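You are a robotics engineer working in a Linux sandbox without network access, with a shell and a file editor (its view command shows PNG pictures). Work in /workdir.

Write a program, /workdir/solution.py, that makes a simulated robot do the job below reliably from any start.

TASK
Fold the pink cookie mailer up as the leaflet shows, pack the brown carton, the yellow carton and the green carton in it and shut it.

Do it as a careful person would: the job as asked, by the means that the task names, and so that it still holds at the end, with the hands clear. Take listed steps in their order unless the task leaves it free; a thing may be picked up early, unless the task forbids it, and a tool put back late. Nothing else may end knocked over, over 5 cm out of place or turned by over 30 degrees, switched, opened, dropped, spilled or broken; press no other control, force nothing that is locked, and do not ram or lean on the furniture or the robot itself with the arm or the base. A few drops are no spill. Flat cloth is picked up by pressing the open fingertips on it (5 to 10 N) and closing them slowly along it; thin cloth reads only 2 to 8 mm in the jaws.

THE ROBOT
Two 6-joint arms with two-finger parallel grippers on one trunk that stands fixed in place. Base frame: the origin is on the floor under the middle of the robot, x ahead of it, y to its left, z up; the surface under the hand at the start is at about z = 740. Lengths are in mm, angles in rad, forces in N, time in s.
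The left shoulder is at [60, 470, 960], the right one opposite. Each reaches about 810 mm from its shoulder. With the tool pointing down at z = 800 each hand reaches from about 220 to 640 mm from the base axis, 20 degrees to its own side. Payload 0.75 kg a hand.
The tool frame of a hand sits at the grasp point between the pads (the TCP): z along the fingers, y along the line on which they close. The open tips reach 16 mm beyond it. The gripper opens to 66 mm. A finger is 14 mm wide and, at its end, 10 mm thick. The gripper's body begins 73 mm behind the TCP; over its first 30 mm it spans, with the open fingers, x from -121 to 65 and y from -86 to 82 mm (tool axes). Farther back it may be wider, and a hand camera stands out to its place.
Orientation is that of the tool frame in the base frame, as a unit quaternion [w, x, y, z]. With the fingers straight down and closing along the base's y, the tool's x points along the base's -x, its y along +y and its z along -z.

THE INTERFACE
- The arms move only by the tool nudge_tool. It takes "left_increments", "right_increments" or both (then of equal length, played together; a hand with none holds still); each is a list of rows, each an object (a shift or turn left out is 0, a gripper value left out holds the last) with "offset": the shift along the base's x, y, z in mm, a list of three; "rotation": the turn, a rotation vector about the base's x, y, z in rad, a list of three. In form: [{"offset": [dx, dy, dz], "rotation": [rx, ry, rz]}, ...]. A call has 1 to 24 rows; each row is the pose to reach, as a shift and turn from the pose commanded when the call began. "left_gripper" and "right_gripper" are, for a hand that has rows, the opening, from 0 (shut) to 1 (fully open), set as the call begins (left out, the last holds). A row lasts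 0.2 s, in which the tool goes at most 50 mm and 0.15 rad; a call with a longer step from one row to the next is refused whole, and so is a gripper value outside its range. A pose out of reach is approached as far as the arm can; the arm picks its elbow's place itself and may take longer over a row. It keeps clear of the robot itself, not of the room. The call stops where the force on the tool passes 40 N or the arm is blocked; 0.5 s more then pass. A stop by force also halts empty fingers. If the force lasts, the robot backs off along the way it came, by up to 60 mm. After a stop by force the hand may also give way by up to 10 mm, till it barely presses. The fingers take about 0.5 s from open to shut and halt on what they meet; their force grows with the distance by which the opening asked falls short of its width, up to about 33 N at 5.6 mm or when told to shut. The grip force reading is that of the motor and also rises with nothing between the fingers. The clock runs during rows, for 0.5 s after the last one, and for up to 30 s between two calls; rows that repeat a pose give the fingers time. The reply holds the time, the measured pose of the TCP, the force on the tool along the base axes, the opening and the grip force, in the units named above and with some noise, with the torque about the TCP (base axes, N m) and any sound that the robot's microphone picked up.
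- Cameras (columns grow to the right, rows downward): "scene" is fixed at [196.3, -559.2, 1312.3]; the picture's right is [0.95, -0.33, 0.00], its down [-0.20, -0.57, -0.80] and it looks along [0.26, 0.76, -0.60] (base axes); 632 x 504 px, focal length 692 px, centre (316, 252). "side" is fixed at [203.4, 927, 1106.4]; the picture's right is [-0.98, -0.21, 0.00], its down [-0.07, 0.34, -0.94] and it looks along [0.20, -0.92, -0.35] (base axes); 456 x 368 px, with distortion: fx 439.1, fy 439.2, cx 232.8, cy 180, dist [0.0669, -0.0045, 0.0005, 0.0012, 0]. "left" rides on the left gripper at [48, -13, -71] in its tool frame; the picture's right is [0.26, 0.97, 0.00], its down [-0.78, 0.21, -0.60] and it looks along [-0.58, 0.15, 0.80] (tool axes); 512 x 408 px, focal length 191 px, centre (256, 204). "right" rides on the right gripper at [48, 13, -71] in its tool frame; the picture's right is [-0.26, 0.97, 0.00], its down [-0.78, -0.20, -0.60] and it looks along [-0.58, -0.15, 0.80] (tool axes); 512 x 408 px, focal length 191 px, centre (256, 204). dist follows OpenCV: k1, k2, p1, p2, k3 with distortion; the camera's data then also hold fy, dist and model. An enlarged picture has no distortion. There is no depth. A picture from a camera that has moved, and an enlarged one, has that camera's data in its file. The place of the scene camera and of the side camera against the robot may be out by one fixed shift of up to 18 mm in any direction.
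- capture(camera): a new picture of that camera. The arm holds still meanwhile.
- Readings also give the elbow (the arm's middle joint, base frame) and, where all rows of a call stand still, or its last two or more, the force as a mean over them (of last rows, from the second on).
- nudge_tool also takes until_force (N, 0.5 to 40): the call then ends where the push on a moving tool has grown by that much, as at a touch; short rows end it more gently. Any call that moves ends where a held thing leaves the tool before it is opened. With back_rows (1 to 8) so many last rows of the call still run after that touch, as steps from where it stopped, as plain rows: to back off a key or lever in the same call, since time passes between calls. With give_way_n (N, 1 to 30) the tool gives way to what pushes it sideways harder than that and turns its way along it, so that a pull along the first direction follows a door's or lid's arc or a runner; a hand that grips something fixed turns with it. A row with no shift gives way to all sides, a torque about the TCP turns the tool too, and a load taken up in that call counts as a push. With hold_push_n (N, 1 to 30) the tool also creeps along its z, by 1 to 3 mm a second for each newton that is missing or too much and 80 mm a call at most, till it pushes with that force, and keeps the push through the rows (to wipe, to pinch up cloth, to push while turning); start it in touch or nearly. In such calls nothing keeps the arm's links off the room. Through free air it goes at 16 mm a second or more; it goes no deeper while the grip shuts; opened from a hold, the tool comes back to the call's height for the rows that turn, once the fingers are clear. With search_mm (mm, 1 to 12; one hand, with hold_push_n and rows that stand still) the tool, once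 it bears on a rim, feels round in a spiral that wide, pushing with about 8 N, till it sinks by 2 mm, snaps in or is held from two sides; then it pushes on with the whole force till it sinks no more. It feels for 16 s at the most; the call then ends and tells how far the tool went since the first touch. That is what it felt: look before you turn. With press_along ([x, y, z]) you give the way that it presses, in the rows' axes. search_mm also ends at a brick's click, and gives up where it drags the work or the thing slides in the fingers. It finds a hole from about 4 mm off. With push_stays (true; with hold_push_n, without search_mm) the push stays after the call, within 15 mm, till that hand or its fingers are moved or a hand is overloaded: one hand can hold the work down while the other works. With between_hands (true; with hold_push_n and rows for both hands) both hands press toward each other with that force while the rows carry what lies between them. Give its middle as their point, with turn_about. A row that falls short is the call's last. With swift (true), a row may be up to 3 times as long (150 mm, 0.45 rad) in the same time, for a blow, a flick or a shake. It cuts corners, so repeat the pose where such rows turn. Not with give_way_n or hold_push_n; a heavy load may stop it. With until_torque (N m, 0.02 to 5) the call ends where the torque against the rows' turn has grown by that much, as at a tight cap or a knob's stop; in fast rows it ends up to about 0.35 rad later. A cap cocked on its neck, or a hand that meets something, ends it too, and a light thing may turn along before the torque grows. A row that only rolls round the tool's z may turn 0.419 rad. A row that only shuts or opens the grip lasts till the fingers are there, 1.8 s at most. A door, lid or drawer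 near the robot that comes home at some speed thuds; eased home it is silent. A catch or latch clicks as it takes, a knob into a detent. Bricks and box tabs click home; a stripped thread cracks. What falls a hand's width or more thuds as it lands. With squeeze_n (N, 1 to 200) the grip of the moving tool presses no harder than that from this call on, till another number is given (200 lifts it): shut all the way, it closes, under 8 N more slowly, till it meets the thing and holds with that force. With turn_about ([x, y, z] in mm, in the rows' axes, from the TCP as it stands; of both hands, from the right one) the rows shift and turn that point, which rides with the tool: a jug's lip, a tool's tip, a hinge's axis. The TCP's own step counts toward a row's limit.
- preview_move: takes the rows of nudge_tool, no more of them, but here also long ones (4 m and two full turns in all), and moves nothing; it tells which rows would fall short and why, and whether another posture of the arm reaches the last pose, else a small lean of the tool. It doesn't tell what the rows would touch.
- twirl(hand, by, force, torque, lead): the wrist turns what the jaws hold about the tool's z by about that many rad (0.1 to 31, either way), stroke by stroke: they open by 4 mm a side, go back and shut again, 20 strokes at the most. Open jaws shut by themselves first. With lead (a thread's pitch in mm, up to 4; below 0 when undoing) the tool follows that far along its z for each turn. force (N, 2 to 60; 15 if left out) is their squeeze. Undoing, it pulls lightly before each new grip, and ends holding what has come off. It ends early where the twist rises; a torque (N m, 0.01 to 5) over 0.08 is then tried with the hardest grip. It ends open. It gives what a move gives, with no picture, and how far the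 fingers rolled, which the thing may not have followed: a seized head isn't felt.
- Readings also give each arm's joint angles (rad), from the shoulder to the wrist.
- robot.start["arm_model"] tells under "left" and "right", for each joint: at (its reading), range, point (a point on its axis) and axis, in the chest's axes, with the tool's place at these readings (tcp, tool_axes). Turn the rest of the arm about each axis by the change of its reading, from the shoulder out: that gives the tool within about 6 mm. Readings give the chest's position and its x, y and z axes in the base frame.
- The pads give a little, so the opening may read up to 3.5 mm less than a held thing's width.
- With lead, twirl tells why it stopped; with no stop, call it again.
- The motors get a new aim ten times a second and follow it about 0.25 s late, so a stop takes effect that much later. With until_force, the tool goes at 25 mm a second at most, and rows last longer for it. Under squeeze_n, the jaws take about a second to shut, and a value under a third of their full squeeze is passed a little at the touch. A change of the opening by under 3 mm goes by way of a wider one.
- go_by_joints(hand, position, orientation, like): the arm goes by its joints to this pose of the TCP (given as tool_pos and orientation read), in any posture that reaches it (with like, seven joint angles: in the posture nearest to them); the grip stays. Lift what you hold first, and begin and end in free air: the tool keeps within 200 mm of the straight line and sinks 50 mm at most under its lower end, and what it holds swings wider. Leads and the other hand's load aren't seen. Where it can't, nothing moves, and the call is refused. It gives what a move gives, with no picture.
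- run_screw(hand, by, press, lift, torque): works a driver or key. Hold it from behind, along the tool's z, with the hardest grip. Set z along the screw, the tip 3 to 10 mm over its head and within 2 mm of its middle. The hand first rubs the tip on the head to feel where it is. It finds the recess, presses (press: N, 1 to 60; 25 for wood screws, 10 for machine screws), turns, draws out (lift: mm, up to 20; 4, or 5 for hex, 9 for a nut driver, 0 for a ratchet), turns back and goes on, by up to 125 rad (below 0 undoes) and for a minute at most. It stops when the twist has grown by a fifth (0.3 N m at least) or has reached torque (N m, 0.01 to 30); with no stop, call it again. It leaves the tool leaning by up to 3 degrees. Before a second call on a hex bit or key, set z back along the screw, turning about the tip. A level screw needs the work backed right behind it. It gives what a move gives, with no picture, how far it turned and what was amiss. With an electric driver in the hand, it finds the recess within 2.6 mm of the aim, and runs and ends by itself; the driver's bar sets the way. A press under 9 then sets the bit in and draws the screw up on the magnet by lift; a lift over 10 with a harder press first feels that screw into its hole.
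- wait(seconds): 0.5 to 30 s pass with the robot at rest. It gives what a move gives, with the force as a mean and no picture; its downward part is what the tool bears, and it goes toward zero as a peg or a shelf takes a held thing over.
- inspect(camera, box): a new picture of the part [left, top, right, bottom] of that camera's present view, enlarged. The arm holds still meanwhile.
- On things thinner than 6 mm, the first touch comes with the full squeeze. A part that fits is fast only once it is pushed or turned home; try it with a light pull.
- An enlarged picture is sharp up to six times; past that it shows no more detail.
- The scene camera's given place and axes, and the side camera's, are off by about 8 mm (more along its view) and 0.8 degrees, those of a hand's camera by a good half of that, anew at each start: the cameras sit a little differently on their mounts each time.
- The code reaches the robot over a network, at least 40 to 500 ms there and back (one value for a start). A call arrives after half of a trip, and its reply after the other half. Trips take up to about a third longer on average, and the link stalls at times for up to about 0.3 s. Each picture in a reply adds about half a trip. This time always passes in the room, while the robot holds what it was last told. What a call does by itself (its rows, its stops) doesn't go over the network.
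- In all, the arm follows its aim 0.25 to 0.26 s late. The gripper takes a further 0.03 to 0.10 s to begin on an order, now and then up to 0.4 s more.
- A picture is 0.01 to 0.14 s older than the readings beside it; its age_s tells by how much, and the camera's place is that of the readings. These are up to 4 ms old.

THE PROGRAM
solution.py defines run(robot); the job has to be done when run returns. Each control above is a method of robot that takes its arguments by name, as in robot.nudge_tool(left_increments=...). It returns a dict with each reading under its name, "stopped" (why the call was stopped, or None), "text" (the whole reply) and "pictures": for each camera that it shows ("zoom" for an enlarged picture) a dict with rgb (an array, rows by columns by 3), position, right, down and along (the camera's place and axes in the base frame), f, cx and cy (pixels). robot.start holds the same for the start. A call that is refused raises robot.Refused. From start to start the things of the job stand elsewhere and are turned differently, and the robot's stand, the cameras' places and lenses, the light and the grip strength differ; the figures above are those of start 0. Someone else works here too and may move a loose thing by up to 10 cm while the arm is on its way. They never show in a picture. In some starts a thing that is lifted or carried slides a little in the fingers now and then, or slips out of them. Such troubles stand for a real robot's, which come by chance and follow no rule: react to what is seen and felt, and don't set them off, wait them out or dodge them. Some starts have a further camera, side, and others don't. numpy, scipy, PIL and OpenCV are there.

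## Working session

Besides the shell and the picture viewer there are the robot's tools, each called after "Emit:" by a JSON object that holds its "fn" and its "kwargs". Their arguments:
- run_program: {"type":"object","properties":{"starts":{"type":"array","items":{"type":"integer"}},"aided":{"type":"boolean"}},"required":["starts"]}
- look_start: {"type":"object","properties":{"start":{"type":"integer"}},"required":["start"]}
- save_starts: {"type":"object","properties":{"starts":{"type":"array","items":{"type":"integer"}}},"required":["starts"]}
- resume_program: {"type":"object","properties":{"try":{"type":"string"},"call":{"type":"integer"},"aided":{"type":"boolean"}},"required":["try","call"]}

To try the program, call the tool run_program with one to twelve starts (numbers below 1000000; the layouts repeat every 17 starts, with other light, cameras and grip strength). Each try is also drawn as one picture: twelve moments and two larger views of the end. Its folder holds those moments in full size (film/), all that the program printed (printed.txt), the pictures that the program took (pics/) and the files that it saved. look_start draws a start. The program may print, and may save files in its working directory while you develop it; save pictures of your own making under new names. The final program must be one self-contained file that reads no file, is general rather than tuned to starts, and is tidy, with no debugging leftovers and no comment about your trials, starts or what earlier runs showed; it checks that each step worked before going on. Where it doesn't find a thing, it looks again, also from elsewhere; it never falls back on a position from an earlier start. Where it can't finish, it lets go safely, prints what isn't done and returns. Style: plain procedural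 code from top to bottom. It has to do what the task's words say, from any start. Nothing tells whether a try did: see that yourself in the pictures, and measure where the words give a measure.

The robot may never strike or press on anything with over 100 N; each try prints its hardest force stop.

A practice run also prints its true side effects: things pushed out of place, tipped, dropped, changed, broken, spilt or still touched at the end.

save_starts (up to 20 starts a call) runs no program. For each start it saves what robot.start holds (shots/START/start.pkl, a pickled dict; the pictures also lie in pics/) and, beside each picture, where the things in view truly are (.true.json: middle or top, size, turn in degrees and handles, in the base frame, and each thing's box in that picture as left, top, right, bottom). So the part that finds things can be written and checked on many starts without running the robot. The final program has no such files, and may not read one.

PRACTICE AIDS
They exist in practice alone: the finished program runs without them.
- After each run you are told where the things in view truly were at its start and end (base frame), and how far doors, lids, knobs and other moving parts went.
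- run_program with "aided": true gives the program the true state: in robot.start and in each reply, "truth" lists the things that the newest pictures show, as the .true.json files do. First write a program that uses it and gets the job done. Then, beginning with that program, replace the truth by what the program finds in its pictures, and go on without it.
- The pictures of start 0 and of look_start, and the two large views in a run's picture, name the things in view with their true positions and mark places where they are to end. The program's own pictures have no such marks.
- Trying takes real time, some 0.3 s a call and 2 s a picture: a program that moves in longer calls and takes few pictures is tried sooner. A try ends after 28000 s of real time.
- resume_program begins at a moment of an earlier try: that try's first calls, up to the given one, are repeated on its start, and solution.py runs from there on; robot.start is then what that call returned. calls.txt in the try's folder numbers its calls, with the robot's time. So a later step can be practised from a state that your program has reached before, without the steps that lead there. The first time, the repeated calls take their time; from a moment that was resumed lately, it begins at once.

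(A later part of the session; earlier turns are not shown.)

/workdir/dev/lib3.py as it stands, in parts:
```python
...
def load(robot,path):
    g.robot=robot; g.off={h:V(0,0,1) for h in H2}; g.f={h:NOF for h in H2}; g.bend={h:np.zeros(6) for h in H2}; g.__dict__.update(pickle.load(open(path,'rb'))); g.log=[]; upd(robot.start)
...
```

```bash
cd /workdir; grep -h -A3 " over ANG\|front over" runs/07[3-9]_start12/printed.txt | cut -c1-170 | head -30; sed -n '/==== crease_front/,$p' runs/102_start9/trace.txt | grep "1160\|front=" | head -8 | cut -c1-200
```

```text
97 front over ANG fw=12 [305.0, 157.0, 742.0] 24.0 0
102  ANG fw=12? [305.0, 157.0, 742.0] 24.0 0
SAVED back call 102 t 277.5
   > left hand out of reach, approached as far as the arm can: row 5 (row 5: the arm would meet the robot's body; short by 3.0 mm and 0.0 rad)
--
109 over ANG fw=12 [305.0, 157.0, 742.0] 24.0 0
109  r tip [ -7.4 -39.9   7.4] err [  2.6  -9.6 -12.9] F [-6.9 -6.7  1.2] w 0.0 25.6 
113 front ANG fw=12 [305.0, 156.0, 742.0] 24.0 0
116  ANG fw=12 [305.0, 156.0, 742.0] 24.0 0
--
107 front over ANG bw=63 fw=118 [368.0, 22.0, 742.0] 1.0 0
112  ANG bw=65 fw=61 [370.0, 22.0, 741.0] 1.0 0
SAVED back call 112 t 296.4
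115 hold l tip [ -4.7 114.1   4.1] err [-1.4  0.3 -1.5] F [ 3.2 -4.8 15. ] w 0.4 25.6 
119 over ANG bw=65 fw=141 lfe=-9 rfe=-7 [386.0, 26.0, 741.0] 9.0 0
119  r tip [-12.3 -29.8  24.6] err [-2.3  0.2  4.3] F [-10.5  -9.9  14.6] w 0.1 25.1 
123 front ANG bw=65 fw=88 lfe=-6 rfe=-11 [388.0, 26.0, 741.0] 10.0 0
126  ANG bw=65 fw=88 lfe=-6 rfe=-11 [389.0, 25.0, 742.0] 10.0 0
      front=36 back=68 lfe=-10 [406.    9.4  -6.7]
277 t490 crease_front:1160<wrapped:1808 l tip[ -7.6 115.1   3.5] err[-3.8  1.4 -2.3] F[ 4.5 -0.3 17. ] w0.0 r tip[-12.1 -25.7  26.2] err[-2.7  3.7  5.7] F[-11.6  -9.5  16.4] w0.0 
      front=73 back=68 lfe=-14 ro=-3 [425.    9.5   3.3]
      front=73 back=68 lfe=-14 ro=-3 [425.    9.5   3.3]
294 t520 crease_front:1160<wrapped:1808 l tip[ -5.7 115.9   4.1] err[-1.9  2.2 -1.6] F[ 3.6  0.2 20.3] w0.1 r tip[ -8.5 -31.2  24.1] err[ 0.9 -1.6  3.5] F[-12.  -10.6  14.4] w0.0 
      front=76 back=68 lfe=-15 ro=-3 [447.9  14.6  14.3]
      front=76 back=68 lfe=-15 ro=-3 [447.9  14.6  14.3]
311 t551 crease_front:1160<wrapped:1808 l tip[ -5.8 115.8   3.8] err[-2.   2.1 -1.9] F[ 2.6  0.8 18.1] w0.0 r tip[ -7.7 -31.3  23.4] err[ 1.6 -1.8  2.9] F[-12.2  -6.9  14.2] w0.0 
```

```bash
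cd /workdir; grep -n "wait" dev/st[345].py | cut -c1-220; for r in 075 076 077 078; do echo == $r; grep -h "ANG" runs/${r}_start12/printed.txt | cut -c1-110 | tail -12; done
```

```text
dev/st4.py:11:def tuck(h,top=120,wait=5):
dev/st4.py:19:    call('wait',seconds=wait); g.ang.update(tuck=70,lid=0,back=w)
dev/st4.py:24:def tuck2(h,width=6,wait=10):
dev/st4.py:29:    g.ang['tuck']=175; go(h,line(T(22,48,68),T(width-1.5,48,66,width),n=3),grip=width,step=50,free=False); see('squeezed',*near); show(h); call('wait',seconds=wait)
dev/st4.py:32:def wing(h,width=14,wait=5):
dev/st4.py:37:    go(h,line(T(23,56),T(width,54,width+1.5),n=3),grip=width+1.5,step=50,free=False); see('squeezed',*near); show(h); call('wait',seconds=wait)
dev/st4.py:53:    save('pressed'); call('wait',seconds=30)
dev/st4.py:56:def tuck3(h,wait=10):
dev/st4.py:59:    g.ang['tuck']=180; go(h,line(T(24,66),T(2,64,3),n=3),grip=0,step=50,free=False); see('squeezed',*near); show(h); call('wait',seconds=wait)
dev/st4.py:83:    save('pressed'); call('wait',seconds=10)
dev/st5.py:58:    away(h); call('wait',seconds=30); see('end',*near)
dev/st5.py:92:    away(h); call('wait',seconds=30); see('end',*near)
== 075
123 front ANG bw=65 fw=88 lfe=-6 rfe=-11 [388.0, 26.0, 741.0] 10.0 0
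126  ANG bw=65 fw=88 lfe=-6 rfe=-11 [389.0, 25.0, 742.0] 10.0 0
135 ear in ANG bw=72 fw=91 lbe=145 lfe=-6 rfe=-11 [393.0, 22.0, 741.0] 8.0 0
138 ear out ANG bw=71 fw=91 lbe=85 lfe=-6? rfe=-11 [392.0, 23.0, 741.0] 8.0 0
142 ear in ANG bw=71 fw=91 lbe=85 lfe=146 rfe=-11 [392.0, 23.0, 742.0] 9.0 0
145 ear out ANG bw=71 fw=91 lbe=85? lfe=86 rfe=-11 [391.0, 23.0, 741.0] 9.0 0
149  ANG bw=71? fw=88? lbe=85 lfe=86 rfe=-11 [391.0, 23.0, 741.0] 9.0 0
159 ear in ANG bw=73 fw=91 lbe=85 lfe=86 rbe=146 rfe=-11 [394.0, 26.0, 741.0] 10.0 0
162 ear out ANG bw=70 fw=90 lbe=85 lfe=86 rbe=86 rfe=-11? [393.0, 25.0, 742.0] 10.0 0
166 ear in ANG bw=70 fw=90 lbe=85 lfe=86 rbe=86 rfe=146 [392.0, 24.0, 742.0] 9.0 0
169 ear out ANG bw=70 fw=90 lbe=85 lfe=86 rbe=86? rfe=86 [392.0, 24.0, 742.0] 9.0 0
173  ANG bw=70? fw=88? lbe=85? lfe=86 rbe=86 rfe=86 [392.0, 24.0, 741.0] 9.0 0
== 076
192 up ANG bw=70? fw=90 lbe=86 lfe=87 liw=3 low=43 lwt=79 rbe=85 rfe=85 [371.0, 25.0, 742.0] 1.0 0
194 open ANG bw=70? fw=90 lbe=86 lfe=87 liw=5 low=46 lwt=81 rbe=85 rfe=85 [371.0, 26.0, 742.0] 1.0 0
196 roll ANG bw=70 fw=90 lbe=86 lfe=87 liw=8 low=14 lwt=114 rbe=85 rfe=85 [371.0, 26.0, 742.0] 1.0 0
198 down ANG bw=70 fw=90 lbe=92 lfe=94 liw=8 lwt=156 rbe=85 rfe=85 [369.0, 28.0, 742.0] 1.0 0
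200 shut 36 ANG bw=70 fw=90 lbe=96 lfe=102 liw=7 lwt=156 rbe=85 rfe=85 [369.0, 28.0, 741.0] 1.0 0
202 shut 22 ANG bw=70 fw=90 lbe=97 lfe=104 liw=7 low=3 lwt=156 rbe=85 rfe=85 [370.0, 28.0, 741.0] 1.0 0
204 shut 12 ANG bw=70 fw=90 lbe=98 lfe=106 liw=7 low=4 lwt=157 rbe=85 rfe=85 [370.0, 28.0, 741.0] 1.0 0
206 shut 0 ANG bw=70 fw=90 lbe=91 lfe=94 liw=11 lwt=154 rbe=85 rfe=85 [370.0, 28.0, 742.0] 1.0 0
209 loose ANG bw=70 fw=90 lbe=89 lfe=92 liw=5 low=10 lwt=142 rbe=85 rfe=85 [370.0, 28.0, 742.0] 1.0 0
212 push 5 ANG bw=77 fw=90 lbe=93 lfe=95 liw=6 low=7 lwt=150 rbe=85 rfe=85 [371.0, 28.0, 741.0] 1.0 0
214 push 10 ANG bw=78 fw=90 lbe=93 lfe=95 liw=6 low=6 lwt=151 rbe=85 rfe=85 [371.0, 28.0, 741.0] 1.0 0
217 free ANG bw=76? fw=90 lbe=86 lfe=87 low=16 lwt=92 rbe=85 rfe=85 [371.0, 28.0, 741.0] 1.0 0
== 077
185 tilted ANG bw=70 fw=82 lbe=85? lfe=87 rbe=85 rfe=85 row=4 [371.0, 23.0, 778.0] 1.0 14
188 down ANG bw=70 fw=90 lbe=86 lfe=87 liw=11 low=19 lwt=25 rbe=85 rfe=85 [373.0, 24.0, 742.0] 0.0 1
190 (140, 14, 45) ANG bw=70? fw=91 lbe=86 lfe=87 liw=10 low=30 lwt=26 rbe=85 rfe=85 [373.0, 23.0, 742.0] 0.0 0
192 (128, 26, 42) ANG bw=70? fw=91 lbe=86 lfe=87 liw=7 low=48 lwt=20 rbe=85 rfe=85 [372.0, 24.0, 742.0] 0.0 0
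194 (115, 38, 32) ANG bw=70? fw=91 lbe=86 lfe=88 liw=6 low=70 lwt=16 rbe=85 rfe=85 [371.0, 26.0, 743.0] 1.0 1
196 (104, 44, 22) ANG bw=70? fw=93 lbe=89 lfe=89 liw=4 low=89 lwt=13 rbe=85 rfe=85 [370.0, 27.0, 744.0] 1.0 2
198 up ANG bw=70? fw=90 lbe=86 lfe=89 liw=5 low=80 lwt=16 rbe=85 rfe=85 [370.0, 27.0, 742.0] 1.0 0
200 open ANG bw=70? fw=90 lbe=87 lfe=89 liw=5 low=85 lwt=16 rbe=85 rfe=85 [370.0, 27.0, 742.0] 1.0 0
202 roll ANG bw=70 fw=90 lbe=99 lfe=90 liw=28 low=90 lwt=65 rbe=85 rfe=85 [371.0, 27.0, 742.0] 1.0 0
204 down ANG bw=69 fw=90 lbe=88 lfe=89 liw=80 low=88 lwt=57 rbe=85 rfe=85 [371.0, 27.0, 742.0] 1.0 0
206 abort ANG bw=69 fw=91 lbe=90 lfe=89 liw=102 low=89 lwt=49 rbe=85 rfe=85 [370.0, 27.0, 742.0] 1.0 0
== 078
206 shut 36 ANG bw=70 fw=91 lbe=86 lfe=87 liw=7 low=43 lwt=103 rbe=85 rfe=85 [372.0, 25.0, 742.0] 0.0 0
208 shut 22 ANG bw=70 fw=91 lbe=86 lfe=87 liw=8 low=44 lwt=102 rbe=85 rfe=85 [372.0, 25.0, 741.0] 0.0 0
210 shut 12 ANG bw=70 fw=90 lbe=86 lfe=87 liw=8 low=44 lwt=102 rbe=85 rfe=85 [372.0, 25.0, 741.0] 1.0 0
212 shut 0 ANG bw=70 fw=90 lbe=86 lfe=87 liw=10 low=39 lwt=104 rbe=85 rfe=85 [372.0, 25.0, 741.0] 1.0 0
215 loose ANG bw=70? fw=90 lbe=86 lfe=87 liw=9 low=27 lwt=96 rbe=85 rfe=85 [372.0, 25.0, 741.0] 1.0 0
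218 push 5 ANG bw=70? fw=90 lbe=86 lfe=87 liw=3 low=31 lwt=63 rbe=85 rfe=85 [372.0, 25.0, 741.0] 1.0 0
220 push 10 ANG bw=70? fw=90 lbe=86 lfe=87 liw=3 low=31 lwt=63 rbe=85 rfe=85 [372.0, 25.0, 741.0] 1.0 0
223 free ANG bw=70 fw=90 lbe=86 lfe=87? liw=3 low=31? lwt=63? rbe=85 rfe=85 [371.0, 25.0, 741.0] 1.0 0
```

```bash
cd /workdir; cat runs/102_start8/printed.txt | cut -c1-200 | head -14; grep -n "take_carton\|====" runs/102_start8/trace.txt | cut -c1-170 | sed -n 1,26p; for r in 094 095 096 097 098 099 100 101; do tail -4 runs/${r}_start12/solution.py | grep -o "tuck[0-9]*([^)]*)\|wing([^)]*)" | tr '\n' ' '; done
```

```text
cal 48 110.4 [386.9  89.4  25. ] off [ 9.9 -3.6] -1.0 ['left', 'right', 'scene', 'side']
54 t123 clear_work_area |  [386.9  89.4  25. ]
78 t166 clear_work_area |  [386.9  89.4  25. ]
101 t198 clear_work_area |  [386.9  89.4  25. ]
clear_work_area: the yellow carton isn't in the fingers
   123 yellow [580.3 -65.9  52. ] -> [ 589.5 -112.   228. ] z 760.0 tilt 90
123 t244 clear_work_area |  [386.9  89.4  25. ]
   126 yellow [ 589.5 -112.   228. ] -> [ 589.5 -112.   228. ] z 760.0 tilt 90
clear_work_area: the yellow carton isn't in the fingers
   142 yellow [ 589.5 -112.   228. ] -> [ 588.5 -112.   229. ] z 760.0 tilt 90
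142 t275 clear_work_area |  [386.9  89.4  25. ]
   145 yellow [ 588.5 -112.   229. ] -> [ 588.5 -112.   229. ] z 760.0 tilt 90
clear_work_area: the yellow carton isn't in the fingers
   159 yellow [ 588.5 -112.   229. ] -> [ 588.5 -111.   229. ] z 760.0 tilt 90
28:==== clear_work_area
29:55 t135 take_carton:1373<set_aside:1418 l tip[ 44.5 255.3 245.8] err[-0.8  0.1 -0.2] F[-1.   0.2  1.4] w65.8 r tip[   9.9 -337.8  168.5] err[-8.  18.2 18.5] F[-6.3 -0.
30:56 t136 take_carton:1373<set_aside:1418 l tip[ 44.5 255.3 245.8] err[-0.8  0.1 -0.2] F[-0.2 -0.2  1.3] w65.8 r tip[  16.3 -356.6  157.4] err[-1.6 -0.6  7.4] F[-8.8  0.
31:57 t137 take_carton:1374<set_aside:1418 r tip[  17.  -356.6  133.1] err[-0.9 -0.5  8.1] F[2.1 0.2 1.4] w65.9 
32:59 t139 take_carton:1380<set_aside:1418 r tip[  16.8 -356.8   48.9] err[-1.1 -0.7  8.9] F[2.5 0.2 0.7] w56.1 
33:60 t140 settle:350<take_carton:1381 r tip[  17.  -356.4   41. ] err[-0.8 -0.3  1. ] F[-7.1 -0.5  0.3] w56.1 
34:61 t140 settle:350<take_carton:1381 r tip[  18.1 -356.4   41.6] err[ 0.2 -0.3  1.6] F[-6.1 -0.6  0.6] w56.1 
35:62 t141 settle:350<take_carton:1381 r tip[  19.2 -355.5   40.5] err[1.3 0.6 0.5] F[-1.5 -0.3  1. ] w56.1 
36:63 t143 take_carton:1382<set_aside:1418 r tip[  19.2 -355.8   16. ] err[1.3 0.3 1. ] F[3.7 0.1 1.5] w56.1 
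37:64 t143 take_carton:1383<set_aside:1418 r tip[  18.1 -355.8   14.4] err[ 0.2  0.3 -0.6] F[ 5.3  0.3 -0.3] w41.0 
38:65 t144 take_carton:1384<set_aside:1418 r tip[  17.4 -355.8   13.8] err[-0.4  0.3 -1.2] F[6.2 0.6 1. ] w38.7 
39:66 t146 take_carton:1387<set_aside:1418 r tip[  17.9 -355.7   83.8] err[ 0.1  0.5 -1.2] F[-1.2 -0.7 -2.2] w38.7 
48:==== clear_work_area
49:79 t172 take_carton:1373<set_aside:1418 l tip[ 45.1 254.8 244.7] err[-0.1 -0.4 -1.3] F[-0.7  1.  -0.1] w65.8 r tip[-127.6 -184.1  150.3] err[1.3 0.8 0.3] F[5.5 2.1 0.3
50:80 t173 take_carton:1374<set_aside:1418 r tip[-127.8 -184.6  125.8] err[1.1 0.4 0.8] F[1.8 1.4 1.4] w65.9 
51:82 t174 take_carton:1380<set_aside:1418 r tip[-127.9 -183.6   40.8] err[1.1 1.4 0.8] F[2.1 0.5 1.9] w55.8 
52:83 t175 settle:350<take_carton:1381 r tip[-130.  -184.2   38.7] err[-1.   0.8 -1.3] F[ 4.2  2.7 -0.1] w55.8 
53:84 t176 settle:350<take_carton:1381 r tip[-129.6 -186.5   38.7] err[-0.6 -1.5 -1.3] F[ 2.1  1.2 -2.8] w55.8 
54:85 t177 settle:350<take_carton:1381 r tip[-128.7 -186.4   40.3] err[ 0.4 -1.4  0.3] F[-2.3 -1.  -3.9] w55.8 
55:86 t178 take_carton:1382<set_aside:1418 r tip[-127.8 -186.    16.5] err[ 1.1 -1.   1.5] F[2.  0.3 1.4] w55.8 
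56:87 t179 take_carton:1383<set_aside:1418 r tip[-130.2 -184.6   13.4] err[-1.2  0.4 -1.6] F[2.  0.6 1.6] w40.9 
57:88 t179 take_carton:1384<set_aside:1418 r tip[-129.9 -184.8   13.4] err[-0.9  0.2 -1.6] F[ 0.4 -0.2  5.8] w38.9 
58:89 t181 take_carton:1387<set_aside:1418 r tip[-129.3 -184.3   85. ] err[-0.3  0.7  0. ] F[-1.  -0.4 -2.1] w38.9 
67:==== clear_work_area
68:102 t217 take_carton:1373<set_aside:1418 l tip[ 45.5 254.3 244.4] err[ 0.3 -0.9 -1.6] F[ 0.1 -0.2 -0.8] w65.8 r tip[  35.5 -228.9  153.2] err[-23.9  19.   18.5] F[0.6 
69:103 t219 take_carton:1373<set_aside:1418 l tip[ 45.5 254.3 244.4] err[ 0.3 -0.9 -1.6] F[ 0.1 -0.8  0. ] w65.8 r tip[  59.6 -247.8  133.4] err[-0.8  0.  -1.7] F[-0.4 -0
tuck('left',100,.5) wing('left',14,.5) wing('right',14,.5) tuck('left',100,.5) wing('left',14,.5) wing('right',14,.5) tuck('left',100,.5) wing('left',9,.5) wing('right',9,.5) 
```

```bash
cd /workdir; sed -n 70,80p runs/102_start8/trace.txt | cut -c1-200; python3 - <<'E'
import pickle,glob,numpy as np
np.set_printoptions(precision=3,suppress=True,linewidth=200)
for s in (8,9,12):
    d=pickle.load(open(f'runs/102_start{s}/looks.pkl','rb'))
    for h,a in d['arms'].items(): print(s,h,a.fix)
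    if s==8:
        for L in d['looks']:
            if L['kind']=='cartons' and 100<L['n']<110: print(L['n'],[v['index'] for v in L['views']],L['hands']['right'],L['T']['yellow carton'])
E
ls runs/102_start8/pics | sed -n '60,200p' | grep png | tr '\n' ' ' | cut -c1-600
```

```text
104 t219 take_carton:1374<set_aside:1418 r tip[  60.8 -248.1  110.7] err[ 0.3 -0.3  0.6] F[2.5 0.5 1.3] w65.8 
106 t221 take_carton:1380<set_aside:1418 r tip[  97.3 -229.1   34.7] err[-1.  -0.5 -1.8] F[-6.8 -1.5  1.9] w56.0 
107 t222 settle:350<take_carton:1381 r tip[  98.4 -228.    34.8] err[ 0.1  0.6 -1.7] F[-5.7 -1.3  1.1] w56.0 
108 t222 settle:350<take_carton:1381 r tip[  98.2 -227.6   35.2] err[-0.1  0.9 -1.3] F[ 6.9  2.1 -1.7] w56.0 
109 t223 settle:350<take_carton:1381 r tip[  98.6 -228.7   37.5] err[ 0.3 -0.2  1. ] F[ 2.8  0.7 -2.3] w56.0 
110 t225 take_carton:1382<set_aside:1418 r tip[ 113.4 -222.6   29.9] err[ 3.6  0.2 14.9] F[-10.5  -2.1   8.2] w55.9 
111 t227 take_carton:1383<set_aside:1418 r tip[ 111.5 -221.4   19.1] err[1.9 1.4 4.2] F[ 2.7 -0.3  1. ] w0.0 
112 t228 take_carton:1384<set_aside:1418 r tip[ 111.5 -221.4   19.1] err[1.9 1.4 4.2] F[3.7 0.1 1.8] w0.0 
113 t229 let_go:1662 l tip[ 45.5 254.3 244.4] err[ 0.3 -0.9 -1.6] F[-0.   0.2  0.4] w65.8 
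114 t230 let_go:1662 r tip[ 109.5 -221.5   16.7] err[0.  1.3 1.9] F[-1.9 -1.   1.2] w22.0 
115 t232 let_go:1664 r tip[  87.9 -234.8   59.9] err[ 0.6 -0.6  1.7] F[ 7.4  2.2 -1.8] w22.0 
8 left [-0.     0.007 -0.001  0.004 -0.056  0.007 -5.588  0.522 -3.443  0.006  0.015 -0.002 -0.05  -1.781  0.344]
8 right [-0.019  0.    -0.001 -0.     0.004  0.004 -4.136 -2.431 -1.606 -0.009  0.015 -0.004  0.043  1.902 -2.287]
101 [34, 35, 36, 37] (array([ 398.364, -130.917, 1001.18 ]), array([[-0.001, -1.   , -0.017],
       [-1.   ,  0.001,  0.007],
       [-0.007,  0.017, -1.   ]]), 65.8, array([ 0.796,  0.431,  1.155,  0.017,  1.56 , -0.798])) {'name': 'yellow carton', 'centre': [573.0, -59.0, 754.0], 'size': [40.0, 72.0, 28.0], 'yaw': -37.0, 'tilt': 0, 'foot_top_z': [740.0, 768.0], 'n': 37}
105 [38] (array([ 542.569, -114.864,  862.964]), array([[ 0.542,  0.779,  0.315],
       [ 0.684, -0.627,  0.373],
       [ 0.488,  0.013, -0.873]]), 65.8, array([0.606, 0.654, 1.337, 0.222, 0.665, 2.686])) {'name': 'yellow carton', 'centre': [573.0, -59.0, 754.0], 'size': [40.0, 72.0, 28.0], 'yaw': -37.0, 'tilt': 0, 'foot_top_z': [740.0, 768.0], 'n': 38}
9 left [-0.01   0.009 -0.006  0.005  0.004 -0.045 -5.66   2.124  0.197  0.001  0.012  0.002  0.074 -2.503  1.086]
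9 right [ 0.01   0.001  0.003 -0.043 -0.009  0.089 -5.427 -2.766 -2.021  0.     0.016  0.003 -0.068  2.493  1.226]
12 left [-0.017  0.012 -0.013  0.07  -0.037 -0.144  1.093 -5.572  0.912 -0.002  0.005 -0.001 -0.004  0.431  1.111]
12 right [-0.026  0.001 -0.004  0.025  0.016  0.115 -3.625  1.883  2.931 -0.005  0.022  0.002  0.003 -0.435  0.18 ]
064_zoom.png 066_right.png 071_zoom.png 090_right.png 091_zoom.png 092_zoom.png 094_right.png 098_zoom.png 115_right.png 116_zoom.png 117_zoom.png 120_right.png 125_zoom.png 141_right.png 142_zoom.png 143_zoom.png 145_right.png 149_zoom.png 162_right.png 163_zoom.png 164_zoom.png 166_right.png 170_zoom.png 180_right.png 181_zoom.png 182_zoom.png 185_right.png 188_zoom.png 202_right.png 203_zoom.png 204_zoom.png 206_right.png 211_zoom.png 225_right.png 226_zoom.png 227_zoom.png 229_right.png 
```

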